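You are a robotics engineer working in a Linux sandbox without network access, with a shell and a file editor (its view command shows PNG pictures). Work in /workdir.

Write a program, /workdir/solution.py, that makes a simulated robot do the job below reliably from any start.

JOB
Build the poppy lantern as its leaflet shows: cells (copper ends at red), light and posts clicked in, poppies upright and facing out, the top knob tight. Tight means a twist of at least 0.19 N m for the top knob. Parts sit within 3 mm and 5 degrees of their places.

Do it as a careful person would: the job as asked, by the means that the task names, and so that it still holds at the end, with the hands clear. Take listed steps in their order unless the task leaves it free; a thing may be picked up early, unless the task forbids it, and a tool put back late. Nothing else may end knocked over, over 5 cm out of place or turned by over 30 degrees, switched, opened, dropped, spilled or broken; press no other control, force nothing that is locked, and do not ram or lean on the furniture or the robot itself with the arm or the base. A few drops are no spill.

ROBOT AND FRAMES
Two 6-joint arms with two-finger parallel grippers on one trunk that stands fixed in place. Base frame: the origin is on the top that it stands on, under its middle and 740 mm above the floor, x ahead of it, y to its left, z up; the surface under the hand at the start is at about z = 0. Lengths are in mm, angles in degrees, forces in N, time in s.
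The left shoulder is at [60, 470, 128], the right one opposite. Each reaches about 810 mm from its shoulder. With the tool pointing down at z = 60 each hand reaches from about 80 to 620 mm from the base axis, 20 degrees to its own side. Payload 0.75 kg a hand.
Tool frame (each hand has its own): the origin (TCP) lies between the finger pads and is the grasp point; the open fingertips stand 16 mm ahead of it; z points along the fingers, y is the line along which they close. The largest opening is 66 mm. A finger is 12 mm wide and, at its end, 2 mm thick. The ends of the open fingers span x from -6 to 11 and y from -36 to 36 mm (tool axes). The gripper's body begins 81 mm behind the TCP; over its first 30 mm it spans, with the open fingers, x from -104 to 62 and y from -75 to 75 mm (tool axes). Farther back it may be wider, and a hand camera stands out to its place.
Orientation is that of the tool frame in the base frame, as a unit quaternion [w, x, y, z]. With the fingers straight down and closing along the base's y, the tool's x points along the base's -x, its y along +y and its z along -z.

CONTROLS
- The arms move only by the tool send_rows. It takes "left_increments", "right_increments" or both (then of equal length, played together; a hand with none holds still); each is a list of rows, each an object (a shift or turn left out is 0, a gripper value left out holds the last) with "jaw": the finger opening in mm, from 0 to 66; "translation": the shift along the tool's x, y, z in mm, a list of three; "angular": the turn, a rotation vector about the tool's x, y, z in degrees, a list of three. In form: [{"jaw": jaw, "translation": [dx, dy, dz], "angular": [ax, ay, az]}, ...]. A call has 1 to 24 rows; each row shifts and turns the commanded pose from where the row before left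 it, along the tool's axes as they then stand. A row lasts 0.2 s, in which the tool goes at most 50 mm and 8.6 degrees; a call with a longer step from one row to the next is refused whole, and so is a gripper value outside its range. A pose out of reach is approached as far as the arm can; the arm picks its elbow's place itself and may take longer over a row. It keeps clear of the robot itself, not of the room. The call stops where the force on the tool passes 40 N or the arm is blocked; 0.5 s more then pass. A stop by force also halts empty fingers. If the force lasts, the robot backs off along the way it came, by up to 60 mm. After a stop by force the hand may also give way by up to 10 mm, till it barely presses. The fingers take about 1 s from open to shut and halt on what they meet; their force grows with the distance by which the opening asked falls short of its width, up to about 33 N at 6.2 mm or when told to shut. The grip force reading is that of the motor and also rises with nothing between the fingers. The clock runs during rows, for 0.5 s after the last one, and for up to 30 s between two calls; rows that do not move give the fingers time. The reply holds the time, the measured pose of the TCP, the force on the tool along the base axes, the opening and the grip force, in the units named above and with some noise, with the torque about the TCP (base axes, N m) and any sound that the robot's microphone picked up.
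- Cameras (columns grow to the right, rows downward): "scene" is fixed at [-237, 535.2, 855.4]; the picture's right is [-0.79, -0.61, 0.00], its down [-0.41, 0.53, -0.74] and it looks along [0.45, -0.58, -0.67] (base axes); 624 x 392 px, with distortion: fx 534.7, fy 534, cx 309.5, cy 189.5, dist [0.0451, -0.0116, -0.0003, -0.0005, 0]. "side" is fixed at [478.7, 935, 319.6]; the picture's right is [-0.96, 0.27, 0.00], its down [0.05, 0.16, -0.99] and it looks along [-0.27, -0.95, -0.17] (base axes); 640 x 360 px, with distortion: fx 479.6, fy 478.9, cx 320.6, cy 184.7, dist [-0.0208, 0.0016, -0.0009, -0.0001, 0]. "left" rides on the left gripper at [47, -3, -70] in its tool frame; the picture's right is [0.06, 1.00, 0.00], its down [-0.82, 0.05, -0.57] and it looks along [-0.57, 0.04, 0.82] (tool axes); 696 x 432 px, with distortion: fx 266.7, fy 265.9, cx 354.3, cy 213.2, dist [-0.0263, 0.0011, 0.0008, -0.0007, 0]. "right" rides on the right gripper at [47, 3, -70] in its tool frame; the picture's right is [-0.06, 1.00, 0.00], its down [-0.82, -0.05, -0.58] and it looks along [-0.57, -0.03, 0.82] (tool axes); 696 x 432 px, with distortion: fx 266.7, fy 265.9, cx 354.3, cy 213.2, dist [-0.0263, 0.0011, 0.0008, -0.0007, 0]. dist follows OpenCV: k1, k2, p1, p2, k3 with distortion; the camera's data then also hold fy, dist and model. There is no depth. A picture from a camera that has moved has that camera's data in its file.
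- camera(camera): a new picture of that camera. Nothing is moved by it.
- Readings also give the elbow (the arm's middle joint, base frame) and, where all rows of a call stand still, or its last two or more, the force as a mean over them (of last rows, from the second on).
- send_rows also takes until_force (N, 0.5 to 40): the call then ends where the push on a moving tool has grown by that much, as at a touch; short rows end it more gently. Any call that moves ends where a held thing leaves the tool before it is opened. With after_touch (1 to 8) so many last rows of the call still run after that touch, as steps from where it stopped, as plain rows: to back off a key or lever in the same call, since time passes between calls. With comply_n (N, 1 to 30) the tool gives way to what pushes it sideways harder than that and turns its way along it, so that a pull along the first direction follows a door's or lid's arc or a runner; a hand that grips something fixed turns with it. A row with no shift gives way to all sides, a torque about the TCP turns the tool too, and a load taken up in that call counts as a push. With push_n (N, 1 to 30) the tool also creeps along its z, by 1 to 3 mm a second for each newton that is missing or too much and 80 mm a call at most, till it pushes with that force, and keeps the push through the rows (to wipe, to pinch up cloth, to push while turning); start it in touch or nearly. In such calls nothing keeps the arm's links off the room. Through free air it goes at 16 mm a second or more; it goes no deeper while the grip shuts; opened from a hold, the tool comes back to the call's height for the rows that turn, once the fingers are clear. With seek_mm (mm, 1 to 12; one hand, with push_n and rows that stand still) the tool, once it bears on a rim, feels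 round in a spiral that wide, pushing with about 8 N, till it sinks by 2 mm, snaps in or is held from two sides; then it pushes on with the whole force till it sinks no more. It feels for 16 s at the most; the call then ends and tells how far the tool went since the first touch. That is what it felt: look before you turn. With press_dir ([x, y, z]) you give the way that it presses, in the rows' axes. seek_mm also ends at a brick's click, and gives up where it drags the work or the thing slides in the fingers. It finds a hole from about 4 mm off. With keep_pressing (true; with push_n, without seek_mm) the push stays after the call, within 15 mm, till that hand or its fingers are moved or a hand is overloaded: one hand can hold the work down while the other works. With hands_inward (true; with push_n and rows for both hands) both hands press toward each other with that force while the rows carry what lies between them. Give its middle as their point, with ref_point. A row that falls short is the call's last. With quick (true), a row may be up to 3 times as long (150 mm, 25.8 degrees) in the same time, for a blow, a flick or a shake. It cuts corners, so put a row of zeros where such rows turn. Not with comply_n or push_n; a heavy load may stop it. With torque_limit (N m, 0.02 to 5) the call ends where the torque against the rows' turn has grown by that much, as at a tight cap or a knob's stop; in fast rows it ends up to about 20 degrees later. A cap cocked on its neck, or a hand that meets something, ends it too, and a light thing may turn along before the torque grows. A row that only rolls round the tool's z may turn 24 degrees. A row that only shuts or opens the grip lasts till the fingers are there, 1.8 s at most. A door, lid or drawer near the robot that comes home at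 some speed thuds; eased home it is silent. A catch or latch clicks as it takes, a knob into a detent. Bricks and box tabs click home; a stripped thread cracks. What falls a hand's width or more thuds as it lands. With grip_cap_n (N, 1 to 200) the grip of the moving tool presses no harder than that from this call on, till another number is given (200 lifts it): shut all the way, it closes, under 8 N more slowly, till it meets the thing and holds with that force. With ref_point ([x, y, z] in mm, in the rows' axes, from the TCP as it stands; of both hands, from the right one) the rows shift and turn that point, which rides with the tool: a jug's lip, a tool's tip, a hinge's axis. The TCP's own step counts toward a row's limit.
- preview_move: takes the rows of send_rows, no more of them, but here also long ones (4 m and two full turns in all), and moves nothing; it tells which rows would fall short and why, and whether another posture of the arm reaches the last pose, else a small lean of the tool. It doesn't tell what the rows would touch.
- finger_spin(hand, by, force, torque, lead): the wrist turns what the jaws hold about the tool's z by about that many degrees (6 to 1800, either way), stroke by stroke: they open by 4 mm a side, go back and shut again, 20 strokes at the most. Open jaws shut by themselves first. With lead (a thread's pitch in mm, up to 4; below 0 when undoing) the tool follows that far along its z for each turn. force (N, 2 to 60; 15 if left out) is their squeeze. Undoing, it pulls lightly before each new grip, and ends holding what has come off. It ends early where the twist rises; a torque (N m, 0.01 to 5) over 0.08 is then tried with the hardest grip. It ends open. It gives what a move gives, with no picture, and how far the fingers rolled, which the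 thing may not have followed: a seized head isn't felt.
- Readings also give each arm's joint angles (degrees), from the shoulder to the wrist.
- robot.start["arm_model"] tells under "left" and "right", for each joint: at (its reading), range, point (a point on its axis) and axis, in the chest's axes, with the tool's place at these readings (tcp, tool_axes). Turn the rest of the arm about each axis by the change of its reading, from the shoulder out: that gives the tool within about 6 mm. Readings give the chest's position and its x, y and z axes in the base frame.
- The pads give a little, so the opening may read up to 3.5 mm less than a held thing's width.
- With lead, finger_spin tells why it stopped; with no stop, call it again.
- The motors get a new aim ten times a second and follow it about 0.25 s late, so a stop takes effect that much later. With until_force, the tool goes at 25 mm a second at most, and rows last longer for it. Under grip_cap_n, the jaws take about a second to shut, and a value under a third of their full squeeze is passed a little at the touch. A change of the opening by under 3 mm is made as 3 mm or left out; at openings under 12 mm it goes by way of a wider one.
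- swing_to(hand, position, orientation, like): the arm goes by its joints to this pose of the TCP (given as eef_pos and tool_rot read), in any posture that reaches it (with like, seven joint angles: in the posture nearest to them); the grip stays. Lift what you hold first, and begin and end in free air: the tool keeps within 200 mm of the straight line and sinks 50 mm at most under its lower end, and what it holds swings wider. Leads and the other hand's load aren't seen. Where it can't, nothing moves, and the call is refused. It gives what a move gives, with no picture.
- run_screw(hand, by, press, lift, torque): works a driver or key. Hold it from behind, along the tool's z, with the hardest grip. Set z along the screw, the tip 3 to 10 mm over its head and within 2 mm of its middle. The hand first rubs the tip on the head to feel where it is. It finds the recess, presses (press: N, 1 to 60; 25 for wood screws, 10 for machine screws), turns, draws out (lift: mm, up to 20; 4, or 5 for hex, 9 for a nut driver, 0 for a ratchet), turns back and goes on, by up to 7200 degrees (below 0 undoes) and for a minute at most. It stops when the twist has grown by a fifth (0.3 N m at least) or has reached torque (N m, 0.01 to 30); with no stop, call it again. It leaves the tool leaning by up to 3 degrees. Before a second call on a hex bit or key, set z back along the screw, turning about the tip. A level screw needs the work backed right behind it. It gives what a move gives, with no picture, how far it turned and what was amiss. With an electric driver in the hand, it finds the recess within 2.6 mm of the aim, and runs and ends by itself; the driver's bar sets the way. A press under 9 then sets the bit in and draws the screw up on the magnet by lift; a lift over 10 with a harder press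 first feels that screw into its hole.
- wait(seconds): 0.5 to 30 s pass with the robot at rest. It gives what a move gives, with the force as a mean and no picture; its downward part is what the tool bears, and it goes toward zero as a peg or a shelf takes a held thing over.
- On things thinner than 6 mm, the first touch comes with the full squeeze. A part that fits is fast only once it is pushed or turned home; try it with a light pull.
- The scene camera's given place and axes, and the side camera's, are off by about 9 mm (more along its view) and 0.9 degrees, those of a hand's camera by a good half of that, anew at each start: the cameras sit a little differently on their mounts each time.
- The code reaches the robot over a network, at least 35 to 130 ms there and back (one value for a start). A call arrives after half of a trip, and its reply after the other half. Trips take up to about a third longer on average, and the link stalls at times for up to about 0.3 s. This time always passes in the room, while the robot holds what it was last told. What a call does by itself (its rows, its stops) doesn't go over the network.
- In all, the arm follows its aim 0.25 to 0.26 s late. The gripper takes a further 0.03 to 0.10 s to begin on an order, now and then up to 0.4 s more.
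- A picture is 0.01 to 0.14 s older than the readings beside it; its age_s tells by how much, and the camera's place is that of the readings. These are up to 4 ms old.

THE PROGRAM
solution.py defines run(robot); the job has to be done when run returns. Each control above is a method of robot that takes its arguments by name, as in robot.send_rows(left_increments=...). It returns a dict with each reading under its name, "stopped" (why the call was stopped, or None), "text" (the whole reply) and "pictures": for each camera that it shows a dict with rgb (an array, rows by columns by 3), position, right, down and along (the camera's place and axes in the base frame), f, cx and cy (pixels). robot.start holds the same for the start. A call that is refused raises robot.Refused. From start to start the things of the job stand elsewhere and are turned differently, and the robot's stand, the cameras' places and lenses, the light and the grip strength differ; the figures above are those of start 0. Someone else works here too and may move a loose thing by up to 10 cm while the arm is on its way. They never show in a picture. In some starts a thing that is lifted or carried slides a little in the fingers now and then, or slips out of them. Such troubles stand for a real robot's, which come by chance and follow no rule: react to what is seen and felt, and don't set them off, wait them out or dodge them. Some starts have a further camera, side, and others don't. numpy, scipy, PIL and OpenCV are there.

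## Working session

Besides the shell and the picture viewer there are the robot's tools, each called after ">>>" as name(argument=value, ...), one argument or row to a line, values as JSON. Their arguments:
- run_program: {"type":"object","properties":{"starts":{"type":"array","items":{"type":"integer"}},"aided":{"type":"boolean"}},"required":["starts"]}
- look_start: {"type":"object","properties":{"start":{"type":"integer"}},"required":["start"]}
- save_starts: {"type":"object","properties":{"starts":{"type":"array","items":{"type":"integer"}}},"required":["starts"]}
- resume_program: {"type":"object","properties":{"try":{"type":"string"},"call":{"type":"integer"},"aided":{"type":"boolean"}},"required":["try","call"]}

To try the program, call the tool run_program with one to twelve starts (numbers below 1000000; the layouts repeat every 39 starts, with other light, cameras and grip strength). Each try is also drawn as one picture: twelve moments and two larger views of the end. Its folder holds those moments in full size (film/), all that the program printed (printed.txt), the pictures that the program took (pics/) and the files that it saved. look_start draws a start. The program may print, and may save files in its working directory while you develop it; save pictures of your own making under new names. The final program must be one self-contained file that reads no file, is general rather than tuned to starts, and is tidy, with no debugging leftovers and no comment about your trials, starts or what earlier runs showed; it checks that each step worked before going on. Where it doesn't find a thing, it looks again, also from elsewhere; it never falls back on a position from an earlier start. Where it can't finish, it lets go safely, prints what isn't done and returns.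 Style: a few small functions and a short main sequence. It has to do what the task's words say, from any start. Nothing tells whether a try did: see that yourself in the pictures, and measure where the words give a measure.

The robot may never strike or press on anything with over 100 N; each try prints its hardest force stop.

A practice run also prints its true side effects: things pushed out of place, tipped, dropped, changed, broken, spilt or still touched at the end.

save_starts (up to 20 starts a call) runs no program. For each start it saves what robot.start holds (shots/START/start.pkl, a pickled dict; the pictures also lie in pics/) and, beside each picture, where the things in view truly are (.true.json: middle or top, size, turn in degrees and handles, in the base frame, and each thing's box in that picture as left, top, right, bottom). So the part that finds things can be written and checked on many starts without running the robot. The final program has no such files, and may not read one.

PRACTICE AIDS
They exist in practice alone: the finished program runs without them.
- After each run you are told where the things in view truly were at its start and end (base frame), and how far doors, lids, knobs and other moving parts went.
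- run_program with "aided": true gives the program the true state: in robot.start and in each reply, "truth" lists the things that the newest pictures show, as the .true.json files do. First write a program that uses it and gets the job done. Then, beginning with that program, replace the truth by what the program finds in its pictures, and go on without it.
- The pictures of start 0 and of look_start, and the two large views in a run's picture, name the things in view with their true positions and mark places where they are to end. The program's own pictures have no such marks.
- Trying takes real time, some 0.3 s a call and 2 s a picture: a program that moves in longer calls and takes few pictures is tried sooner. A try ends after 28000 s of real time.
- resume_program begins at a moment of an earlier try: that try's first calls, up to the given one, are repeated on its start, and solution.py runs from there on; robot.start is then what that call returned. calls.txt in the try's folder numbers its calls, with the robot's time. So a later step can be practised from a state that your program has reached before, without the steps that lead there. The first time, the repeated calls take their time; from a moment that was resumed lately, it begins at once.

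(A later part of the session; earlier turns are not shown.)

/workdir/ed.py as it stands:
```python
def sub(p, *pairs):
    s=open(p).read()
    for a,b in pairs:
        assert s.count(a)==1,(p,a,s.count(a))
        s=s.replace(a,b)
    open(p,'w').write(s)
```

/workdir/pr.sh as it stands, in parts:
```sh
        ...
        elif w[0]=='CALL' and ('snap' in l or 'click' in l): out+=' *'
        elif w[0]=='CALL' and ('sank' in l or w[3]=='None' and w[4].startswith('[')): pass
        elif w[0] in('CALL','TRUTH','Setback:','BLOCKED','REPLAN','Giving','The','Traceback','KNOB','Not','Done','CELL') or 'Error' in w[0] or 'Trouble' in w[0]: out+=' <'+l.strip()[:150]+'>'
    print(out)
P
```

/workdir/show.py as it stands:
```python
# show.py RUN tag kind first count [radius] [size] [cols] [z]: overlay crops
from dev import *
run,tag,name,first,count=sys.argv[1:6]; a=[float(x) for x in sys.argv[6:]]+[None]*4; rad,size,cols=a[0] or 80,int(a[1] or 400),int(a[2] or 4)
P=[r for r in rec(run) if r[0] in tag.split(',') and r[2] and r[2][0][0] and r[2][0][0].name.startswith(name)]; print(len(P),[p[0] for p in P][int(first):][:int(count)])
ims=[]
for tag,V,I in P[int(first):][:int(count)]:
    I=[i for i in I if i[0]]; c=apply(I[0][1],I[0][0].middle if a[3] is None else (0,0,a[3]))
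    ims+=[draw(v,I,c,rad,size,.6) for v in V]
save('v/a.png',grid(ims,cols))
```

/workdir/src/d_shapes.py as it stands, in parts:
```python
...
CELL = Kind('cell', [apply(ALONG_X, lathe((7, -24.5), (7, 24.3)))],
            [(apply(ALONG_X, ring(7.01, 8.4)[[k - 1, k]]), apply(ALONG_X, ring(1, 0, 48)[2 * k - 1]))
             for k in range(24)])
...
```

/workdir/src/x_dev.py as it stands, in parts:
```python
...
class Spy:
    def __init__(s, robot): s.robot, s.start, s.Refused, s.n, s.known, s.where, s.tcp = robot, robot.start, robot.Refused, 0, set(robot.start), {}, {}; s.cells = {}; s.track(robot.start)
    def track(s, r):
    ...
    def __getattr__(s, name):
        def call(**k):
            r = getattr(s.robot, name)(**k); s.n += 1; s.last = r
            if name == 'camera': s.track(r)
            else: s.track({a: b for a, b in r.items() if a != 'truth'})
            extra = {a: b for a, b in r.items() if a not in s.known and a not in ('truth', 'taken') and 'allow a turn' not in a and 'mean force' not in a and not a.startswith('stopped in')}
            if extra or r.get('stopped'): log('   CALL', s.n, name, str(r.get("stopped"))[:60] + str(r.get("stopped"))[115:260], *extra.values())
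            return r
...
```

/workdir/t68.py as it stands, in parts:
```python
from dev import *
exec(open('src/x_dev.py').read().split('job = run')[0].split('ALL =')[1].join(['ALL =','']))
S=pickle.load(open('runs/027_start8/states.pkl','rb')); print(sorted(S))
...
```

```bash
cd /workdir; ./pr.sh $(ls runs | grep ^035_) | sed 's/ f0//g; s/<CELL[^>]*>//g; s/ [gp][67][0-9]([0-7],[0-4])//g; s/<TRUTH moved lantern cell[^>]*>[^>]*>//g'
```

```text
== 035_start10 |91 cell R11 >7 * @-2 |127 cell R21 >7 * @-1 |164 light R42~ g65(1,6) >43~ @-3 |189 light R46 l69(3,1) g71(1,9) >45 g56(0,6) <REPLAN> >44 g53 <REPLAN> >44 g56 * @-3 |234 post R0 >0 * seek-3 @-3 |264 post R0 >0 * seek-1 @-1 |296 post R0 >0 * seek2 @2 |331 post R0 <TRUTH moved parts stand [285. -225. 10.] -> [278. -230. 10.] tilt 0 call 341> >0 * seek-1 @-1 |354 pane L3 r62 W62 >0 @-6 |403 pane L15 r57 W57 <TRUTH moved panel rack [318. 137. 10.] -> [310. 143. 10.] tilt 0 call 416> >16 <BLOCKED> >14 @0 |467 pane L15 r49(3,0) W67(8,0) p50(4,2) W52(6,2) <Setback: the pane is not where it was.> |496 pane L15 p62 W48 <TRUTH moved poppy pane [257. 167. 52.] -> [253. 170. 87.] tilt 8 call 509> >15 <CALL 510 send_rows None thud> <TRUTH moved lantern base [237. -47. 21.] -> [221. -69. 21.] tilt 0 call 512> <TRUTH moved poppy pane [205. -14. 74.] -> [147. -267. 2.] tilt 90 call 512> b36(2,5) W48(24,12) <Setback: the base is not where it was.> <TRUTH moved panel rack [117. -50. 142.] -> [124. 53. 10.] tilt 0 call 534> b34(1,6) W67(23,13) r26(3,2) W27(15,1) >15~ r19(4,3) W20(18,2) <Setback: the rack is not where it was.> r22 W24(15,12) >14~ r22 W22(14,1) <Setback: the rack is not where it was.> r28 W28(12,8) >15~ r19(3,3) W21(10,2) <Setback: the rack is not where it was.> r21(1,5) W23(14,11) >15~ r20 W23(11,3) <Setback: the rack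 is not where it was.> r16 W19(10,8) >15~ r20 W21(20,2) <Setback: the rack is not where it was.> r28 W28(18,7) >14~ r20 W20(16,2) <Setback: the rack is not where it was.> r28(4,8) W33(18,4) >15~ r20(4,3) W21(16,4) <Setback: the rack is not where it was.> r26(5,1) W28(15,1) >14~ r20 W22(6,2) <Setback: the rack is not where it was.> <Giving up: too many tries have failed.> r21 W22(11,2) <Setback: the rack is not where it was.> r27(4,2) W28(13,4) r21 W21(9,2) <Setback: the rack is not where it was.> r23(3,7) W28(21,9) S74(46,35) g74(46,35) <REPLAN> <Setback: no grasp takes the pane on.> <Setback: no grasp takes the pane on.> <Setback: no grasp takes the pane on.> <The hands may not be clear: too many tries have failed.> <Not done: 2 pane not fitted, 1 top frame not fitted, 1 roof not fitted, 1 knob not fitted, knob not tight.>   
== 035_start20 |68 cell R0 >4 f2 * @-2 |99 cell R27 >22 * @-2 |131 light R2 >90 b62 g57 * @-3 |161 post R0 >0 * seek-2 @-2 |190 post R0 >0 * @-2 |219 post R0 >0 * @-1 |253 post R0 >1 * @-1 |284 pane R3 >0 @-2 |330 pane R3 >0 @-1 |373 pane R2 r62 >0 b61 W61 @-2 b61 W61 P100(5,3) |415 pane R3 b59 W59 >0 b62 W62 @-2 |455 pane R2 >0 @-3 |499 top R0 >0 b61 W61 @-1 |530 roof R0 >0 b59 W59 g60 @-1 |565 knob R14 k67(3,3) g60 >13 g60 @-5 |605 tight R0........ M0.37 @-3 k67(5,31) <KNOB [0.66 0.34 -6.87 -0.01 0. 30.7 ]>  
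== 035_start25 |69 cell R2 >7 * @-3 |109 cell R22 >12 * @0 |140 light R8~ l67(1,5) >0~ <Setback: the right arm has no free way.> <CALL 155 send_rows stopped in row 13 (right hand): the arm was blocked (upper a measured one 46 N 1> <Setback: the right arm could not follow.> <CALL 156 wait None 46 N 1> <CALL 157 send_rows stopped in row 12 (right hand): the arm was blocked (upper a measured one 46 N 2> <Setback: the right arm could not follow.> <CALL 158 wait None 46 N 2> <CALL 159 send_rows None 46 N 2> <CALL 160 swing_to None 46 N 2> <CALL 161 wait None 46 N 2> <CALL 162 send_rows None 46 N 2> <CALL 163 send_rows None 46 N 2> <CALL 164 send_rows None 46 N 2> <CALL 165 send_rows None 46 N 2> <CALL 166 send_rows None 46 N 2> <CALL 168 send_rows None 46 N 2> <CALL 170 send_rows None 46 N 2> <CALL 172 send_rows None 46 N 2> <CALL 173 send_rows None 46 N 2> <CALL 174 send_rows None 46 N 2> <CALL 175 send_rows None 46 N 2> >0~ <CALL 177 send_rows None 46 N 2> <CALL 178 send_rows None 46 N 2> <CALL 179 send_rows None 46 N 2> <CALL 180 send_rows None 46 N 2> <CALL 181 send_rows None 46 N 2> <CALL 182 send_rows None 46 N 2> <CALL 183 send_rows None 46 N 2> <CALL 184 send_rows None 46 N 2> <CALL 185 send_rows None 46 N 2> @-2 <CALL 186 send_rows None 46 N 2> |186 light R46 <CALL 187 send_rows None 46 N 2> <CALL 188 send_rows None 46 N 2> l68(3,5) <CALL 190 send_rows None 46 N 2> <CALL 191 send_rows None 46 N 2> <CALL 192 send_rows None 46 N 2> <CALL 193 send_rows None 46 N 2> <CALL 195 send_rows None 46 N 2> <CALL 196 send_rows None 46 N 2> <CALL 197 send_rows None 46 N 2> g71(1,13) >44 <CALL 199 send_rows None 46 N 2> <CALL 200 send_rows None 46 N 2> <CALL 201 send_rows None 46 N 2> <CALL 202 send_rows None 46 N 2> <CALL 203 send_rows None 46 N 2> <CALL 204 send_rows None 46 N 2>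 g61(1,15) <REPLAN> >45 <CALL 207 send_rows None 46 N 2> <CALL 208 send_rows None 46 N 2> g59(3,1) <CALL 211 send_rows None 46 N 2> <CALL 212 send_rows None 46 N 2> <CALL 213 send_rows None 46 N 2> <CALL 214 send_rows None 46 N 2> <CALL 215 send_rows None 46 N 2> <CALL 216 send_rows None 46 N 2> <CALL 217 send_rows None 46 N 2> <CALL 218 send_rows None 46 N 2> <CALL 219 send_rows None 46 N 2> * seek-1 <CALL 221 send_rows None 46 N 2> @-1 <CALL 222 send_rows None 46 N 2> <CALL 223 swing_to None 46 N 2> |223 post R0 <CALL 224 send_rows None 46 N 2> <CALL 225 send_rows None 46 N 2> <CALL 227 send_rows None 46 N 2> <CALL 228 send_rows None 46 N 2> <CALL 229 send_rows None 46 N 2> <CALL 231 send_rows None 46 N 2> <CALL 232 send_rows None 46 N 2> <CALL 233 send_rows None 46 N 2> >1 <CALL 235 send_rows None 46 N 2> <CALL 236 send_rows None 46 N 2> <CALL 237 send_rows None 46 N 2> <CALL 238 send_rows None 46 N 2> <CALL 241 send_rows None 46 N 2> <CALL 242 send_rows None 46 N 2> <CALL 243 send_rows None 46 N 2> <CALL 244 send_rows None 46 N 2> <CALL 245 send_rows None 46 N 2> <CALL 246 send_rows None 46 N 2> <CALL 247 send_rows None 46 N 2> <CALL 248 send_rows None 46 N 2> <CALL 249 send_rows None 46 N 2> * seek-1 <CALL 251 send_rows None 46 N 2> @-1 <CALL 252 send_rows None 46 N 2> <CALL 253 swing_to None 46 N 2> |253 post R0 <CALL 254 send_rows None 46 N 2> <CALL 255 send_rows None 46 N 2> <CALL 257 send_rows None 46 N 2> <CALL 258 send_rows None 46 N 2> <CALL 259 send_rows None 46 N 2> <CALL 261 send_rows None 46 N 2> <CALL 262 send_rows None 46 N 2> <CALL 263 send_rows None 46 N 2> >0 <CALL 265 send_rows None 46 N 2> <CALL 266 send_rows None 46 N 2> <CALL 269 send_rows None 46 N 2> <CALL 270 send_rows None 46 N 2> <CALL 271 send_rows None 46 N 2> <CALL 272 send_rows None 46 N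 2> <CALL 273 send_rows None 46 N 2> <CALL 274 send_rows None 46 N 2> <CALL 275 send_rows None 46 N 2> <CALL 276 send_rows None 46 N 2> <CALL 277 send_rows None 46 N 2> * seek-0 <CALL 279 send_rows None 46 N 2> @-0 <CALL 280 send_rows None 46 N 2> <CALL 281 swing_to None 46 N 2> |281 post R0 <CALL 282 send_rows None 46 N 2> <CALL 283 send_rows None 46 N 2> <CALL 285 send_rows None 46 N 2> <CALL 286 send_rows None 46 N 2> <CALL 288 send_rows None 46 N 2> <CALL 289 send_rows None 46 N 2> <CALL 290 send_rows None 46 N 2> >0 <CALL 292 send_rows None 46 N 2> <CALL 293 send_rows None 46 N 2> <CALL 294 send_rows None 46 N 2> <CALL 295 send_rows None 46 N 2> <CALL 296 send_rows None 46 N 2> <CALL 299 send_rows None 46 N 2> <CALL 300 send_rows None 46 N 2> <CALL 301 send_rows None 46 N 2> <CALL 302 send_rows None 46 N 2> <CALL 303 send_rows None 46 N 2> <CALL 304 send_rows None 46 N 2> <CALL 305 send_rows None 46 N 2> <CALL 306 send_rows None 46 N 2> <CALL 307 send_rows None 46 N 2> <CALL 308 send_rows None 46 N 2> seek12 seek10 <BLOCKED> <CALL 313 send_rows None 46 N 2> <CALL 314 swing_to None 46 N 2> >1 <CALL 315 send_rows None 46 N 2> <CALL 316 send_rows None 46 N 2> <CALL 319 send_rows None 46 N 2> <CALL 320 send_rows None 46 N 2> <CALL 321 send_rows None 46 N 2> <CALL 322 send_rows None 46 N 2> <CALL 323 send_rows None 46 N 2> <CALL 324 send_rows None 46 N 2> <CALL 325 send_rows None 46 N 2> * seek-1 <CALL 327 send_rows None 46 N 2> @-1 <CALL 328 send_rows None 46 N 2> <CALL 329 swing_to None 46 N 2> |329 post R0 <CALL 330 send_rows None 46 N 2> <CALL 331 send_rows None 46 N 2> <CALL 333 send_rows None 46 N 2> <CALL 334 send_rows None 46 N 2> <CALL 336 send_rows None 46 N 2> <CALL 337 send_rows None 46 N 2> <CALL 338 send_rows None 46 N 2> >0 <CALL 340 send_rows None 46 N 2>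 <CALL 341 send_rows None 46 N 2> <CALL 344 send_rows None 46 N 2> <CALL 345 send_rows None 46 N 2> <CALL 346 send_rows None 46 N 2> <CALL 347 send_rows None 46 N 2> <CALL 348 send_rows None 46 N 2> <CALL 349 send_rows None 46 N 2> <CALL 350 send_rows None 46 N 2> <CALL 351 send_rows None 46 N 2> <CALL 352 send_rows None 46 N 2> <CALL 353 send_rows None 46 N 2> * <CALL 355 send_rows None 46 N 2> <CALL 356 send_rows None 46 N 2> @-2 <CALL 357 send_rows None 46 N 2> |357 pane L3 <CALL 358 send_rows None 46 N 2> <CALL 359 send_rows None 46 N 2> <CALL 360 send_rows None 46 N 2> <CALL 362 send_rows None 46 N 2> <CALL 363 send_rows None 46 N 2> <CALL 364 send_rows None 46 N 2> <CALL 366 send_rows None 46 N 2> <CALL 367 send_rows None 46 N 2> <CALL 368 send_rows None 46 N 2> <TRUTH moved poppy pane [172. 157. 52.] -> [179. 152. 52.] tilt 3 call 369> >0 <CALL 370 send_rows None 46 N 2> <CALL 371 send_rows None 46 N 2> <CALL 372 send_rows None 46 N 2> <TRUTH moved parts stand [258. -229. 10.] -> [251. -235. 10.] tilt 0 call 373> <CALL 375 send_rows None 46 N 2> <CALL 376 send_rows None 46 N 2> <CALL 377 send_rows None 46 N 2> <CALL 378 send_rows None 46 N 2> <CALL 379 send_rows None 46 N 2> <CALL 380 send_rows None 46 N 2> <CALL 381 send_rows None 46 N 2> <CALL 382 send_rows None 46 N 2> <CALL 383 send_rows None 46 N 2> <CALL 384 send_rows None 46 N 2> <CALL 385 send_rows None 46 N 2> <CALL 386 send_rows None 46 N 2> <CALL 387 send_rows None 46 N 2> <CALL 388 send_rows None 46 N 2> <CALL 389 send_rows None 46 N 2> <CALL 390 send_rows None 46 N 2> <CALL 391 send_rows None 46 N 2> <CALL 392 send_rows None 46 N 2> <CALL 393 send_rows None 46 N 2> <CALL 394 send_rows None 46 N 2> <CALL 395 send_rows None 46 N 2> <CALL 396 send_rows None 46 N 2> <CALL 397 send_rows None 46 N 2> <CALL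 398 send_rows None 46 N 2> <CALL 399 send_rows None 46 N 2> <CALL 400 send_rows None 46 N 2> @1 <CALL 401 send_rows None 46 N 2> |403 pane R16 <CALL 404 send_rows None 46 N 2> <CALL 405 send_rows None 46 N 2> <CALL 406 send_rows None 46 N 2> <CALL 407 send_rows None 46 N 2> <CALL 408 send_rows None 46 N 2> r63(4,1) <CALL 410 send_rows None 46 N 2> <CALL 411 send_rows None 46 N 2> <CALL 412 send_rows None 46 N 2> <CALL 414 send_rows None 46 N 2> <CALL 415 send_rows None 46 N 2> <CALL 416 send_rows None 46 N 2> >16 <CALL 418 send_rows None 46 N 2> <CALL 419 send_rows None 46 N 2> <CALL 420 send_rows None 46 N 2> <CALL 423 send_rows None 46 N 2> <CALL 424 send_rows None 46 N 2> <CALL 425 send_rows None 46 N 2> <CALL 426 send_rows None 46 N 2> <CALL 427 send_rows None 46 N 2> <CALL 428 send_rows None 46 N 2> <CALL 429 send_rows None 46 N 2> <CALL 430 send_rows None 46 N 2> <CALL 431 send_rows None 46 N 2> <BLOCKED> <CALL 434 send_rows None 46 N 2> >15 <CALL 435 send_rows None 46 N 2> <CALL 436 send_rows None 46 N 2> <CALL 439 send_rows None 46 N 2> <CALL 440 send_rows None 46 N 2> <CALL 441 send_rows None 46 N 2> <CALL 442 send_rows None 46 N 2> <CALL 443 send_rows None 46 N 2> <CALL 444 send_rows None 46 N 2> <CALL 445 send_rows None 46 N 2> <CALL 446 send_rows None 46 N 2> <CALL 447 send_rows None 46 N 2> <CALL 448 send_rows None 46 N 2> <CALL 449 send_rows None 46 N 2> <CALL 450 send_rows None 46 N 2> <CALL 451 send_rows None 46 N 2> <CALL 452 send_rows None 46 N 2> <CALL 453 send_rows None 46 N 2> <CALL 454 send_rows None 46 N 2> <CALL 455 send_rows None 46 N 2> <CALL 456 send_rows None 46 N 2> <CALL 457 send_rows None 46 N 2> <CALL 458 send_rows None 46 N 2> <CALL 459 send_rows None 46 N 2> <CALL 460 send_rows None 46 N 2> <CALL 461 send_rows None 46 N 2> @1 <CALL 462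 send_rows None 46 N 2> |464 pane L16 <CALL 465 send_rows None 46 N 2> <CALL 466 send_rows None 46 N 2> <CALL 467 send_rows None 46 N 2> <CALL 469 send_rows None 46 N 2> <CALL 470 send_rows None 46 N 2> <CALL 471 send_rows None 46 N 2> <CALL 473 send_rows None 46 N 2> <CALL 474 send_rows None 46 N 2> <CALL 475 send_rows None 46 N 2> >15 <CALL 477 send_rows None 46 N 2> <CALL 478 send_rows None 46 N 2> <CALL 479 send_rows None 46 N 2> <CALL 480 send_rows None 46 N 2> <CALL 481 send_rows None 46 N 2> <CALL 484 send_rows None 46 N 2> <CALL 485 send_rows None 46 N 2> <CALL 486 send_rows None 46 N 2> <CALL 487 send_rows None 46 N 2> <CALL 488 send_rows None 46 N 2> <CALL 489 send_rows None 46 N 2> <CALL 490 send_rows None 46 N 2> <CALL 491 send_rows None 46 N 2> <CALL 492 send_rows None 46 N 2> <CALL 493 send_rows None 46 N 2> <CALL 494 send_rows None 46 N 2> <CALL 495 send_rows None 46 N 2> <CALL 496 send_rows None 46 N 2> <CALL 497 send_rows None 46 N 2> <CALL 498 send_rows None 46 N 2> <CALL 499 send_rows None 46 N 2> <CALL 500 send_rows None 46 N 2> <CALL 501 send_rows None 46 N 2> <CALL 502 send_rows None 46 N 2> <CALL 503 send_rows None 46 N 2> <CALL 504 send_rows None 46 N 2> <CALL 505 send_rows None 46 N 2> <CALL 506 send_rows None 46 N 2> <CALL 507 send_rows None 46 N 2> <CALL 508 send_rows None 46 N 2> <CALL 509 send_rows None 46 N 2> <CALL 510 send_rows None 46 N 2> <BLOCKED> <CALL 513 send_rows None 46 N 2> >14 <CALL 514 send_rows None 46 N 2> <CALL 515 send_rows None 46 N 2> <CALL 518 send_rows None 46 N 2> <CALL 519 send_rows None 46 N 2> <CALL 520 send_rows None 46 N 2> <CALL 521 send_rows None 46 N 2> <CALL 522 send_rows None 46 N 2> <CALL 523 send_rows None 46 N 2> <CALL 524 send_rows None 46 N 2> <CALL 525 send_rows None 46 N 2> <CALL 526 send_rows None 46 N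 2> <BLOCKED> <CALL 529 send_rows None 46 N 2> >13 <CALL 530 send_rows None 46 N 2> <CALL 531 send_rows None 46 N 2> <CALL 534 send_rows None 46 N 2> <CALL 535 send_rows None 46 N 2> <CALL 536 send_rows None 46 N 2> <CALL 537 send_rows None 46 N 2> <CALL 538 send_rows None 46 N 2> <CALL 539 send_rows None 46 N 2> <CALL 540 send_rows None 46 N 2> <CALL 541 send_rows None 46 N 2> <CALL 542 send_rows None 46 N 2> <CALL 543 send_rows None 46 N 2> <CALL 544 send_rows None 46 N 2> <CALL 545 send_rows None 46 N 2> <CALL 546 send_rows None 46 N 2> <CALL 547 send_rows None 46 N 2> <CALL 548 send_rows None 46 N 2> <CALL 549 send_rows None 46 N 2> <CALL 550 send_rows None 46 N 2> <CALL 551 send_rows None 46 N 2> <CALL 552 send_rows None 46 N 2> <CALL 553 send_rows None 46 N 2> <CALL 554 send_rows None 46 N 2> <CALL 555 send_rows None 46 N 2> <CALL 556 send_rows None 46 N 2> <CALL 557 send_rows None 46 N 2> <CALL 558 send_rows None 46 N 2> <CALL 559 send_rows None 46 N 2> <CALL 560 send_rows None 46 N 2> <CALL 561 send_rows None 46 N 2> <CALL 562 send_rows None 46 N 2> @2 <CALL 563 send_rows None 46 N 2> P100(4,2) |565 pane R3 <CALL 566 send_rows None 46 N 2> <CALL 567 send_rows None 46 N 2> <CALL 568 send_rows None 46 N 2> <CALL 570 send_rows None 46 N 2> <CALL 571 send_rows None 46 N 2> <CALL 572 send_rows None 46 N 2> <CALL 573 send_rows None 46 N 2> <CALL 574 send_rows None 46 N 2> <CALL 576 send_rows None 46 N 2> <CALL 577 send_rows None 46 N 2> <CALL 578 send_rows None 46 N 2> >0 <CALL 580 send_rows None 46 N 2> <CALL 581 send_rows None 46 N 2> <CALL 582 send_rows None 46 N 2> <CALL 583 send_rows None 46 N 2> <CALL 586 send_rows None 46 N 2> <CALL 587 send_rows None 46 N 2> <CALL 588 send_rows None 46 N 2> <CALL 589 send_rows None 46 N 2> <CALL 590 send_rows None 46 N 2> <CALL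 591 send_rows None 46 N 2> <CALL 592 send_rows None 46 N 2> <CALL 593 send_rows None 46 N 2> <CALL 594 send_rows None 46 N 2> <CALL 595 send_rows None 46 N 2> <CALL 596 send_rows None 46 N 2> <CALL 597 send_rows None 46 N 2> <CALL 598 send_rows None 46 N 2> <CALL 599 send_rows None 46 N 2> <CALL 600 send_rows None 46 N 2> <CALL 601 send_rows None 46 N 2> <CALL 602 send_rows None 46 N 2> <CALL 603 send_rows None 46 N 2> <CALL 604 send_rows None 46 N 2> <CALL 605 send_rows None 46 N 2> <CALL 606 send_rows None 46 N 2> <CALL 607 send_rows None 46 N 2> <CALL 608 send_rows None 46 N 2> <CALL 609 send_rows None 46 N 2> <CALL 610 send_rows None 46 N 2> <CALL 611 send_rows None 46 N 2> <CALL 612 send_rows None 46 N 2> <CALL 613 send_rows None 46 N 2> <CALL 614 send_rows None 46 N 2> <CALL 615 send_rows None 46 N 2> @-1 <CALL 616 send_rows None 46 N 2> P100(3,0) |618 pane R30 <CALL 619 send_rows None 46 N 2> <CALL 620 send_rows None 46 N 2> <CALL 621 send_rows None 46 N 2> <CALL 622 send_rows None 46 N 2> p72(4,6) <CALL 624 send_rows None 46 N 2> <CALL 625 send_rows None 46 N 2> <CALL 627 send_rows None 46 N 2> <CALL 628 send_rows None 46 N 2> <CALL 629 send_rows None 46 N 2> <TRUTH moved panel rack [219. 126. 10.] -> [224. 119. 10.] tilt 0 call 630> >29 <CALL 631 send_rows None 46 N 2> <CALL 632 send_rows None 46 N 2> <CALL 633 send_rows None 46 N 2> <CALL 634 send_rows None 46 N 2> <CALL 637 send_rows None 46 N 2> <CALL 638 send_rows None 46 N 2> <CALL 639 send_rows None 46 N 2> <CALL 640 send_rows None 46 N 2> <CALL 641 send_rows None 46 N 2> <CALL 642 send_rows None 46 N 2> <CALL 643 send_rows None 46 N 2> <CALL 644 send_rows None 46 N 2> <CALL 645 send_rows None 46 N 2> <CALL 646 send_rows None 46 N 2> <CALL 647 send_rows None 46 N 2> <CALL 648 send_rows None 46 N 2> <CALL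 649 send_rows None 46 N 2> <CALL 650 send_rows None 46 N 2> <CALL 651 send_rows None 46 N 2> <CALL 652 send_rows None 46 N 2> <CALL 653 send_rows None 46 N 2> <CALL 654 send_rows None 46 N 2> <CALL 655 send_rows None 46 N 2> <CALL 656 send_rows None 46 N 2> <CALL 657 send_rows None 46 N 2> <CALL 658 send_rows None 46 N 2> <CALL 659 send_rows None 46 N 2> <CALL 660 send_rows None 46 N 2> <CALL 661 send_rows None 46 N 2> @-2 <CALL 662 send_rows None 46 N 2> |664 top R0 <CALL 665 send_rows None 46 N 2> <CALL 666 send_rows None 46 N 2> <CALL 668 send_rows None 46 N 2> <CALL 669 send_rows None 46 N 2> <CALL 670 send_rows None 46 N 2> <CALL 672 send_rows None 46 N 2> <CALL 673 send_rows None 46 N 2> <CALL 674 send_rows None 46 N 2> >1 <CALL 676 send_rows None 46 N 2> <CALL 677 send_rows None 46 N 2> <CALL 678 send_rows None 46 N 2> <CALL 679 send_rows None 46 N 2> <CALL 680 send_rows None 46 N 2> g55 <CALL 683 send_rows None 46 N 2> <CALL 684 send_rows None 46 N 2> <CALL 685 send_rows None 46 N 2> <CALL 686 send_rows None 46 N 2> <CALL 687 send_rows None 46 N 2> <CALL 688 send_rows None 46 N 2> <CALL 689 send_rows None 46 N 2> seek-2 <CALL 691 send_rows None 46 N 2> @-2 <CALL 692 send_rows None 46 N 2> <CALL 693 swing_to None 46 N 2> b45(5,2) W57(5,6) t34(3,1) W37(5,2) <CALL 696 send_rows None 46 N 2> <CALL 697 send_rows None 46 N 2> <CALL 699 send_rows None 46 N 2> <CALL 700 send_rows None 46 N 2> <CALL 702 send_rows None 46 N 2> t38(6,2) W40(18,3) <Setback: the top frame is not where it was.> <CALL 704 wait None 46 N 2> <CALL 705 wait None 46 N 2> <CALL 706 send_rows None 46 N 2> <CALL 707 send_rows None 46 N 2> <CALL 708 send_rows None 46 N 2> <CALL 709 send_rows None 46 N 2> <CALL 710 send_rows None 46 N 2> <CALL 711 send_rows None 46 N 2> <CALL 712 send_rows None 46 N 2>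 <CALL 713 send_rows None 46 N 2> <CALL 715 send_rows None 46 N 2> <CALL 717 send_rows None 46 N 2> <CALL 719 send_rows None 46 N 2> <CALL 721 send_rows None 46 N 2> <CALL 722 send_rows None 46 N 2> <CALL 723 send_rows None 46 N 2> <Setback: a top frame was not found.> <CALL 725 wait None 46 N 2> <CALL 726 wait None 46 N 2> <CALL 727 send_rows None 46 N 2> <CALL 728 send_rows None 46 N 2> <CALL 729 send_rows None 46 N 2> <CALL 730 send_rows None 46 N 2> <CALL 731 send_rows None 46 N 2> <CALL 733 send_rows None 46 N 2> <CALL 735 send_rows None 46 N 2> <CALL 737 send_rows None 46 N 2> <CALL 739 send_rows None 46 N 2> <CALL 740 send_rows None 46 N 2> <CALL 741 send_rows None 46 N 2> <Setback: a top frame was not found.> <CALL 743 wait None 46 N 2> <CALL 744 wait None 46 N 2> <CALL 745 send_rows None 46 N 2> <CALL 746 send_rows None 46 N 2> <CALL 747 send_rows None 46 N 2> <CALL 748 send_rows None 46 N 2> <CALL 749 send_rows None 46 N 2> <CALL 751 send_rows None 46 N 2> <CALL 753 send_rows None 46 N 2> <CALL 755 send_rows None 46 N 2> <CALL 757 send_rows None 46 N 2> <CALL 758 send_rows None 46 N 2> <CALL 759 send_rows None 46 N 2> <CALL 760 send_rows None 46 N 2> <Setback: a top frame was not found.> <CALL 762 wait None 46 N 2> <CALL 763 wait None 46 N 2> <CALL 764 send_rows None 46 N 2> <CALL 765 send_rows None 46 N 2> <CALL 766 send_rows None 46 N 2> <CALL 767 send_rows None 46 N 2> <CALL 768 send_rows None 46 N 2> <CALL 769 send_rows None 46 N 2> <CALL 770 send_rows None 46 N 2> <CALL 772 send_rows None 46 N 2> <CALL 774 send_rows None 46 N 2> <CALL 776 send_rows None 46 N 2> <CALL 778 send_rows None 46 N 2> <CALL 779 send_rows None 46 N 2> <CALL 780 send_rows None 46 N 2> b62 <Setback: a top frame was not found.> <CALL 782 wait None 46 N 2> <CALL 783 wait None 46 N 2> <CALL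 784 send_rows None 46 N 2> <CALL 785 send_rows None 46 N 2> <CALL 786 send_rows None 46 N 2> <CALL 787 send_rows None 46 N 2> <CALL 788 send_rows None 46 N 2> <CALL 790 send_rows None 46 N 2> <CALL 792 send_rows None 46 N 2> <CALL 794 send_rows None 46 N 2> <CALL 796 send_rows None 46 N 2> <CALL 797 send_rows None 46 N 2> <CALL 798 send_rows None 46 N 2> <CALL 799 send_rows None 46 N 2> <Setback: a top frame was not found.> <CALL 801 wait None 46 N 2> <CALL 802 wait None 46 N 2> <CALL 803 send_rows None 46 N 2> <CALL 804 send_rows None 46 N 2> <CALL 805 send_rows None 46 N 2> <CALL 806 send_rows None 46 N 2> <CALL 807 send_rows None 46 N 2> <CALL 808 send_rows None 46 N 2> <CALL 810 send_rows None 46 N 2> <CALL 812 send_rows None 46 N 2> <CALL 814 send_rows None 46 N 2> <CALL 816 send_rows None 46 N 2> <CALL 817 send_rows None 46 N 2> <CALL 818 send_rows None 46 N 2> <Setback: a top frame was not found.> <CALL 820 wait None 46 N 2> <CALL 821 wait None 46 N 2> <CALL 822 send_rows None 46 N 2> <CALL 823 send_rows None 46 N 2> <CALL 824 send_rows None 46 N 2> <CALL 825 send_rows None 46 N 2> <CALL 826 send_rows None 46 N 2> <CALL 828 send_rows None 46 N 2> <CALL 830 send_rows None 46 N 2> <CALL 832 send_rows None 46 N 2> <CALL 834 send_rows None 46 N 2> <CALL 835 send_rows None 46 N 2> <CALL 836 send_rows None 46 N 2> <Setback: a top frame was not found.> <CALL 838 wait None 46 N 2> <CALL 839 wait None 46 N 2> <CALL 840 send_rows None 46 N 2> <CALL 841 send_rows None 46 N 2> <CALL 842 send_rows None 46 N 2> <CALL 843 send_rows None 46 N 2> <CALL 844 send_rows None 46 N 2> <CALL 846 send_rows None 46 N 2> <CALL 848 send_rows None 46 N 2> <CALL 849 send_rows None 46 N 2> <CALL 851 send_rows None 46 N 2> <CALL 853 send_rows None 46 N 2> <CALL 854 send_rows None 46 N 2> <CALL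 855 send_rows None 46 N 2> <CALL 856 send_rows None 46 N 2> <Setback: a top frame was not found.> <CALL 858 wait None 46 N 2> <CALL 859 wait None 46 N 2> <CALL 860 send_rows None 46 N 2> <CALL 861 send_rows None 46 N 2> <CALL 862 send_rows None 46 N 2> <CALL 863 send_rows None 46 N 2> <CALL 864 send_rows None 46 N 2> <CALL 865 send_rows None 46 N 2> <CALL 867 send_rows None 46 N 2> <CALL 869 send_rows None 46 N 2> <CALL 871 send_rows None 46 N 2> <CALL 873 send_rows None 46 N 2> <CALL 874 send_rows None 46 N 2> <CALL 875 send_rows None 46 N 2> <Setback: a top frame was not found.> <Giving up: too many tries have failed.> <CALL 877 send_rows None 46 N 2> <CALL 878 send_rows None 46 N 2> <Not done: 1 top frame not fitted, 1 roof not fitted, 1 knob not fitted, knob not tight.>  
== 035_start30 |68 cell R0 >7 * @-2 |106 cell R35 >7 * @-4 |136 light R2 l47(3,7) W68(6,10) >89 g60 seek8 seek6 <BLOCKED> >18~ @-7 |184 light R61 l39(4,5) W46(18,2) <Setback: the light stick is not where it was.> |213 light R46 g71(1,10) >45 g62(1,12) <REPLAN> >43 * seek1 @1 |249 post R0 >0 * seek-3 @-3 |285 post R0 >0 * @-2 |315 post R0 <TRUTH moved parts stand [261. -288. 10.] -> [253. -292. 10.] tilt 0 call 327> >0 * seek1 @1 |349 post R0 s74(3,0) >1 seek11 seek9 <BLOCKED> >1 * seek3 @3 |400 pane R3 >0 @-1 |448 pane R3 r65(6,0) >0 @-3 |490 pane R14 r60(4,0) W61(4,0) >14 @0 |533 pane L29 >29 <Setback: row 1 steps farther than a row can; nothing moved.> >29 <Setback: row 1 steps farther than a row can; nothing moved.> >29~ @-2 |640 pane R0 >0 @-5 |691 top R0 >0 @-3 |725 roof R0 >0 @-3 |758 knob L30 k74(3,0) >32 b67(3,0) S64 @-6 |811 tight R0 k72(3,3)........ M0.32 M0.33 M0.42 @-6 k72(5,27) <KNOB [0.25 0.51 -7.1 -0.01 -0.01 30.06]>  
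== 035_start32 |68 cell R21 c69(3,2) <TRUTH moved light stick [146. -350. 16.] -> [145. -370. 10.] tilt 92 call 79> >6 * @-1 |100 cell R0 >7 * @-0 |136 light R18~ l24(3,8) W46(13,18) <Setback: the light stick is not where it was.> <Setback: no grasp takes the light stick on.> <Setback: no grasp takes the light stick on.> <Setback: no grasp takes the light stick on.> <Setback: no grasp takes the light stick on.> <Setback: no grasp takes the light stick on.> <Setback: no grasp takes the light stick on.> <Setback: no grasp takes the light stick on.> <Setback: no grasp takes the light stick on.> <Setback: no grasp takes the light stick on.> <Giving up: too many tries have failed.> <Not done: 1 light stick not fitted, 4 post not fitted, 4 pane not fitted, 1 top frame not fitted, 1 roof not fitted, 1 knob not fitted, knob not tight>  
== 035_start37 |68 cell R0 >7 * @-1 |100 cell R0 >7 * @-1 |135 light R1~ >1~ @-1 |156 light R48 l69(0,9) g73(1,6) >44 g65(1,9) <REPLAN> >44 * @-4 |199 post R0 >0 * seek-2 @-2 |227 post R0 >0 seek9 seek7 <BLOCKED> >0 * seek-2 @-2 |272 post R0 >1 * seek-1 @-1 |299 post R0 >0 * seek-3 @-3 |328 pane R15 p61 >16 @0 |371 pane L15 r61(4,0) W61(4,0) >15 @-2 |416 pane L15 p52(5,1) W62(8,0) p56 >14 <Setback: row 1 steps farther than a row can; nothing moved.> r67(4,0) >14~ <BLOCKED> >13~ S67 <BLOCKED> >13~ g61 <BLOCKED> >13~ g57(3,1) <BLOCKED> >11~ g56(3,1) <BLOCKED> >11~ S60(7,4) <REPLAN> >6~ g54 <REPLAN> >6~ S60(5,3) g59(6,3) <BLOCKED> >9~ S57(8,4) g57(8,4) <BLOCKED> >6~ S57(3,1) g59(3,1) <BLOCKED> >6~ S56 g56 <BLOCKED> >8~ S42(6,7) g41(6,7) <REPLAN> >8~ S39(19,5) g38(19,5) <REPLAN> >8~ g57 <BLOCKED> >7~ S42(4,6) g42(4,6) <REPLAN> >6~ S57(9,0) g59(9,1) <BLOCKED> >6~ S55(7,9) g55(7,9) <REPLAN> >5~ S39(49,38) g41(49,38) <REPLAN> >5~ S42(20,12) g42(20,13) <REPLAN>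 >5~ S35(36,26) g34(36,26) <REPLAN> >6~ S55(10,2) g55(10,2) <REPLAN> >5~ S41(8,14) g41(8,14) <REPLAN> >6~ S41(25,15) g40(25,15) <REPLAN> >6~ S48(10,0) g47(10,1) <REPLAN> >5~ S43(16,11) g42(17,11) <REPLAN> >5~ S34(21,10) g34(21,10) <REPLAN> >6~ S47(13,1) g47(13,1) <REPLAN> >5~ S46(22,18) g46(22,17) <REPLAN> >5~ S53(8,2) g54(8,2) <REPLAN> >5~ g38 <REPLAN> >5~ S45(7,15) g46(7,15) <REPLAN> >5~ S35(62,51) g35(62,51) <REPLAN> >5~ S43(25,14) g42(25,14) <REPLAN> >5~ S37(59,49) g37(59,49) <REPLAN> >6~ S52(12,6) g52(12,6) <REPLAN> >5~ r62 S41(6,15) g41(6,15) <REPLAN> >6~ S33(16,2) g33(16,2) <REPLAN> >6~ S39(53,51) g41(53,51) <REPLAN> >5~ S38(28,25) g39(28,25) <REPLAN> >5~ S45(17,14) g44(17,14) <REPLAN> >6~ g53(7,5) <REPLAN> >5~ S36(57,52) g42(57,53) <REPLAN> >5~ g47(3,2) <REPLAN> >5~ g39(7,3) <REPLAN> >5~ S40(54,48) g38(54,48) <REPLAN> >5~ S53(5,1) g53(5,2) <REPLAN> >5~ S36(50,50) g36(50,50) <REPLAN> >5~ S39(50,46) g40(50,46) <REPLAN> >5~ S35(31,18) g35(31,18) <REPLAN> >6~ S32(44,44) g33(44,44) <REPLAN> <Giving up: too many tries have failed.> S35(47,48) g36(47,48) <REPLAN> S42(7,15) g42(7,15) <REPLAN> S40(8,15) g40(8,15) <REPLAN> S47(9,6) g47(9,6) <REPLAN> S50(13,1) g50(13,1) <REPLAN> S36(53,46) g36(53,45) <REPLAN> <The hands may not be clear: too many tries have failed.> <Not done: 2 pane not fitted, 1 top frame not fitted, 1 roof not fitted, 1 knob not fitted, knob not tight.>  
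== 035_start7 |67 cell R22 >6 * @-2 |98 cell R2 >8 * @-3 |130 light R14 l69(3,4) g64(1,9) >89 g56 * @-5 |161 post R0 g61 >0 * seek-4 @-4 |193 post R0 >1 * @-4 |226 post R0 >0 * @-3 |260 post R0 s75(3,0) <TRUTH moved parts stand [249. -246. 10.] -> [241. -252. 10.] tilt 0 call 271> >0 * @-2 |291 pane R15 r55 W54(3,1) >17 <BLOCKED> >14 @-1 |355 pane R15 r57(6,0) W57(6,0) W52(4,2) <TRUTH moved panel rack [256. 115. 10.] -> [247. 109. 10.] tilt 0 call 368> >14 @-0 |399 pane L30 r60 W57(7,0) >30 @0 |447 pane L30~ >30~ r66(3,0) @-5 |479 pane R15 r74(3,0) >16 <BLOCKED> >14 @-0 P100(3,1) |542 top R0 t60 g61 >0 @-3 |573 roof R0 >0 g61 @-2 |608 knob R15 k68(3,2) >14 @-3 |648 tight R0........ M0.35 M0.35 M0.45 @-5 k71(6,28) <KNOB [0.43 0.65 -7.08 -0. 0. 29.94]>  
== 035_start8 |67 cell R0 >7 * @-0 |102 cell R22 >6 * @0 |131 light R16 <CALL 138 send_rows None row 4 (row 4: the arm would meet the robot's body; short by 6.0 mm and 0.0 degrees)> <Setback: the right arm could not follow.> <Setback: a light stick was not found.> r61 W61 |186 light R46 l34(2,18) W48(14,21) <Setback: the light stick is not where it was.> r62 <Setback: a light stick was not found.> b57 W57 |233 light R49 l36(3,0) W40(16,24) <Setback: the light stick is not where it was.> |261 light R2~ l68(2,5) <CALL 272 send_rows None row 5 (row 5: the arm would meet the robot's body; short by 3.0 mm and 0.0 degrees)> <Setback: the right arm could not follow.> r60 W61 |296 light R18~ g55(1,11) >19~ @-0 |318 light R31 l61(3,23) W67(3,1) >61 g61 seek2 * seek-2 @-3 |353 post R0 >0 * seek-3 @-3 |382 post R0 >0 * seek-1 @-1 |408 post R0 >0 * seek-1 @-1 |438 post R0 s74(3,0) g61 >1 * seek-1 @-1 |464 pane R3 r62 W62 >0 @0 P100(6,4) |509 pane R3 >0 @-0 |553 pane R3 r60 W59 >0 @0 |603 pane R2 p59(4,1) W65(7,1) p62 >0 @-1 |642 pane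 R3 W66 p53 >0 @-1 |689 top R0 t61 W61 t56 >0 seek-1 @-1 |718 roof R0 >0 g61 @-1 |754 knob R0 k69(3,0) g61 >0 g55 <REPLAN> >0 g59 @-2 |797 tight R0 k62........ M0.32 M0.34 M0.42 @-2 k69(5,26) <KNOB [0.62 0.22 -5.5 0.08 -0. 26.91]>  
```

```bash
cd /workdir && python - <<'E'
from ed import sub
sub('src/x_dev.py',("            if extra or r.get('stopped'):","            fresh = {a: b for a, b in extra.items() if not (isinstance(b, (str, int)) and a != 'heard' and s.old.get(a) == b)}; s.old.update(extra); extra = fresh\n            if extra or r.get('stopped'):"),("s.cells = {};","s.cells = {}; s.old = {};"))
sub('pr.sh',("        elif w[0]=='CALL' and ('sank'","        elif w[0]=='CALL' and 'None 46 N' in l: pass\n        elif w[0]=='CALL' and ('sank'"),("    print(out)","    out=re.sub(r' f0|<CELL[^>]*>| [gp][67]\\d\\([0-7],[0-4]\\)|<TRUTH moved lantern cell[^>]*>[^>]*>| [a-zW][56]\\d(?= )','',out); print(out[:1800])"))
E
grep -B16 -m1 "row 1 steps" runs/035_start30/printed.txt | cut -c1-150; grep -B8 -m1 "row 1 steps" runs/035_start37/printed.txt | cut -c1-150
```

```text
 settle [0.24 0.56 -0.51] [0.09 -0.02 0.15 -0.05 -0.08 -0.01]
 locate pane 0.66 214.44 [0.18 0.04 0.16 -0. -0.18 0.07]
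 down [0.04 -0.17 -0.4 ] [0.43 0.26 0.36] F [0.2 -1.9 4.4] w 16.6 0.1
 shut [0.14 0.06 -0.54] [-0.36 0.67 -0.84] F [-4.7 7.5 1.6] w 2.2 25.9
 up [0.55 0.18 -0.29] [0.52 2.92 -4.13] F [0.5 -2.2 -6.5] w 2.2 26.1
 grip 0.69 119.53 [0.38 -1.18 2.58 -0.78 -0.31 0.17]
 fine 0.69 120.01 [0.43 -1.2 2.66 -0.83 -0.4 0.15]
 facing 0.0
PLACE lean 29.58 True call 548
 locate base 0.66 896.03 [-0.02 0.91 -0.32 0.15 -0.08 0.18]
 anchor right 0.66 762.65 [0.16 0.31 -0.14 0.25 -0.09 0.15]
 anchor left 0.68 158.66 [-0.39 -0.4 0.01 -0. 0.17 -0.1 ]
 grip 0.71 298.0 [0.18 0.04 -0.52 0.11 0.03 -0.12]
 fine 0.71 297.88 [0.24 0.04 -0.53 0.08 0.09 -0.1 ]
 facing 0.29
 settle [-0.09 -1.82 3.13] [0.18 0.57 -1.51 -0.53 0.78 -0.47]
Setback: row 1 steps farther than a row can; nothing moved.
PLACE lean 14.93 True call 430
 locate base 0.74 892.46 [0.23 -0.01 -0.37 0.1 0.08 0.06]
 anchor right 0.75 626.98 [0.22 0.51 0.01 0.21 0.45 0.11]
 anchor left 0.69 265.6 [-0.3 -0.54 -0.16 0.03 -0.3 -0.11]
 grip 0.73 295.18 [-1.18 -0.22 -3.49 -0.42 0.43 0.12]
 fine 0.73 295.97 [-1.4 -0.28 -3.53 -0.43 0.39 0.09]
 facing 0.28
 settle [-3.32 -2.34 -2.05] [-0.45 1.24 -1.89 0.16 1.12 -0.58]
Setback: row 1 steps farther than a row can; nothing moved.
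```

```bash
cd /workdir && awk '/call 403/{on=1} /call 51[0-9]/{if(on&&/PLACE/)exit} on' runs/035_start10/printed.txt | grep -v "settle\|^ z \|anchor\| find\| seat\|^[a-z]" | cut -c1-150 | head -60
```

```text
PICK pane left lean 15.76 True call 403
 locate rack 0.58 406.63 [2.44 0.06 1.84 0.32 0.01 -0.35]
 wide 0.58 406.57 [2.37 -0.1 1.8 0.28 0.23 -0.36]
 locate pane 0.71 156.25 [5.85 -0.21 0.36 -0.06 -3.22 0.17]
 facing 0.0
 locate pane 0.65 268.27 [0.21 0.33 0.1 0.15 0.04 0. ]
 down [0.43 -0.04 -0.06] [-0.01 0.64 0.26] F [1.2 -1.6 4.9] w 17.1 0.0
 shut [0.39 -0.2 0.01] [1.29 0.83 -0.63] F [1.7 -1. 3.5] w 2.1 29.5
 up [0.62 -0.13 0.2 ] [-0.18 2.91 -3.08] F [1.5 -1.4 -7.4] w 2.1 29.0
TRUTH moved panel rack [318. 137. 10.] -> [310. 143. 10.] tilt 0 call 416
 grip 0.74 165.46 [-0.2 2.7 1.82 1.38 0.16 -0.21]
 fine 0.74 164.39 [-0.21 2.75 1.88 1.4 0.17 -0.23]
 facing 0.0
PLACE lean 16.47 True call 416
 locate base 0.71 1169.19 [-0.63 -0.35 -0.1 -0.19 0.15 -0.12]
 grip 0.73 344.56 [-0.75 -3.74 -2.72 -1.83 0.05 0. ]
 fine 0.72 344.67 [-0.99 -3.86 -2.73 -1.79 -0.04 -0.01]
 facing 0.28
BLOCKED
PLACE lean 14.92 True call 436
 locate base 0.71 1139.74 [0.27 0.32 -0.06 -0.01 -0.01 -0.04]
 grip 0.74 308.78 [0.18 -0.25 0.7 -0.07 -0.02 0.14]
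 fine 0.74 309.78 [0.27 -0.21 0.66 -0.07 0.02 0.12]
 facing 0.27
 open [0.48 -0.31 0.2 ] [1.39 0.03 0.28] F [0.5 -2.6 3.9] w 17.1 0.0
 locate base 0.68 1239.85 [0.29 -0.04 0.12 0.16 0. -0.2 ]
 locate pane 0.77 218.28 [-0.95 -0.21 0.13 -0.05 0.47 0.03]
 placed 1 1 [-0.95 -0.21 0.13 -0.05 0.47 0.03]
PICK pane left lean 15.14 True call 467
 locate rack 0.49 579.1 [-0.38 -3.45 -0.48 0.03 -0.14 0.04]
 wide 0.67 534.69 [7.51 -3.65 -0.42 0.03 0.04 0.1 ]
 locate pane 0.5 113.32 [3.83 0.05 -0.62 -0.02 -1.73 1.27]
 wide 0.52 140.71 [2.91 6.33 -0.18 -0.08 -1.47 1.96]
Setback: the pane is not where it was.
 locate base 0.68 2277.54 [0.13 -0.28 0.37 -0.11 0.02 0.07]
 locate stand 0.74 1073.87 [-1.48 -1.42 -0.7 0.07 0. -0.02]
 locate rack 0.68 1438.48 [0.3 -0.14 -0.71 0.24 -0.15 0.05]
PICK pane left lean 15.88 True call 496
 locate rack 0.7 570.76 [-0.16 0.96 -0.34 -0.57 -0.33 -0.31]
 locate pane 0.62 138.63 [-0.45 -0.71 0.15 0.16 -0.34 -0.16]
 wide 0.48 142.0 [1.65 -2.41 -0.59 0.34 0.6 3.39]
 facing 0.0
 locate pane 0.64 253.95 [-0.02 -0.29 0.19 0.02 -0.05 0.03]
 down [0.45 -0.32 0.04] [0.02 1.06 0.17] F [0.6 0.6 3.5] w 17.4 0.1
 shut [0.36 0.05 0.08] [0.58 1.67 -1.46] F [2.4 -1.6 5. ] w 2.1 28.8
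 up [0.74 0.48 -0.01] [-1.84 2.92 -6.16] F [3. -1.5 -8.7] w 2.1 29.1
TRUTH moved poppy pane [257. 167. 52.] -> [253. 170. 87.] tilt 8 call 509
 grip 0.72 135.91 [-0.88 -2.96 2.37 -0.43 0.68 -0.23]
 fine 0.71 135.74 [-1. -3.07 2.54 -0.36 0.75 -0.22]
 facing 0.0
PLACE lean 15.07 True call 509
 CALL 510 send_rows None thud
TRUTH moved lantern base [237. -47. 21.] -> [221. -69. 21.] tilt 0 call 512
TRUTH moved poppy pane [205. -14. 74.] -> [147. -267. 2.] tilt 90 call 512
 locate base 0.36 1306.78 [-1.56 -0.67 0.25 0.32 -0.66 5.43]
 wide 0.48 1544.69 [-23.82 -3.75 0.54 -0.02 0.03 12.2 ]
Setback: the base is not where it was.
TRUTH moved panel rack [117. -50. 142.] -> [124. 53. 10.] tilt 0 call 534
 locate base 0.34 2116.86 [0.63 -0.56 0.21 -0.02 0.04 5.53]
 wide 0.67 2043.44 [-23.15 -6.49 0.19 0.05 -0.02 13.24]
```

```bash
cd /workdir && OMP_NUM_THREADS=1 python show.py 035_start10 pick,lost pane 0 4 110 380 4
```

```text
4 ['pick', 'pick', 'lost', 'pick']
```

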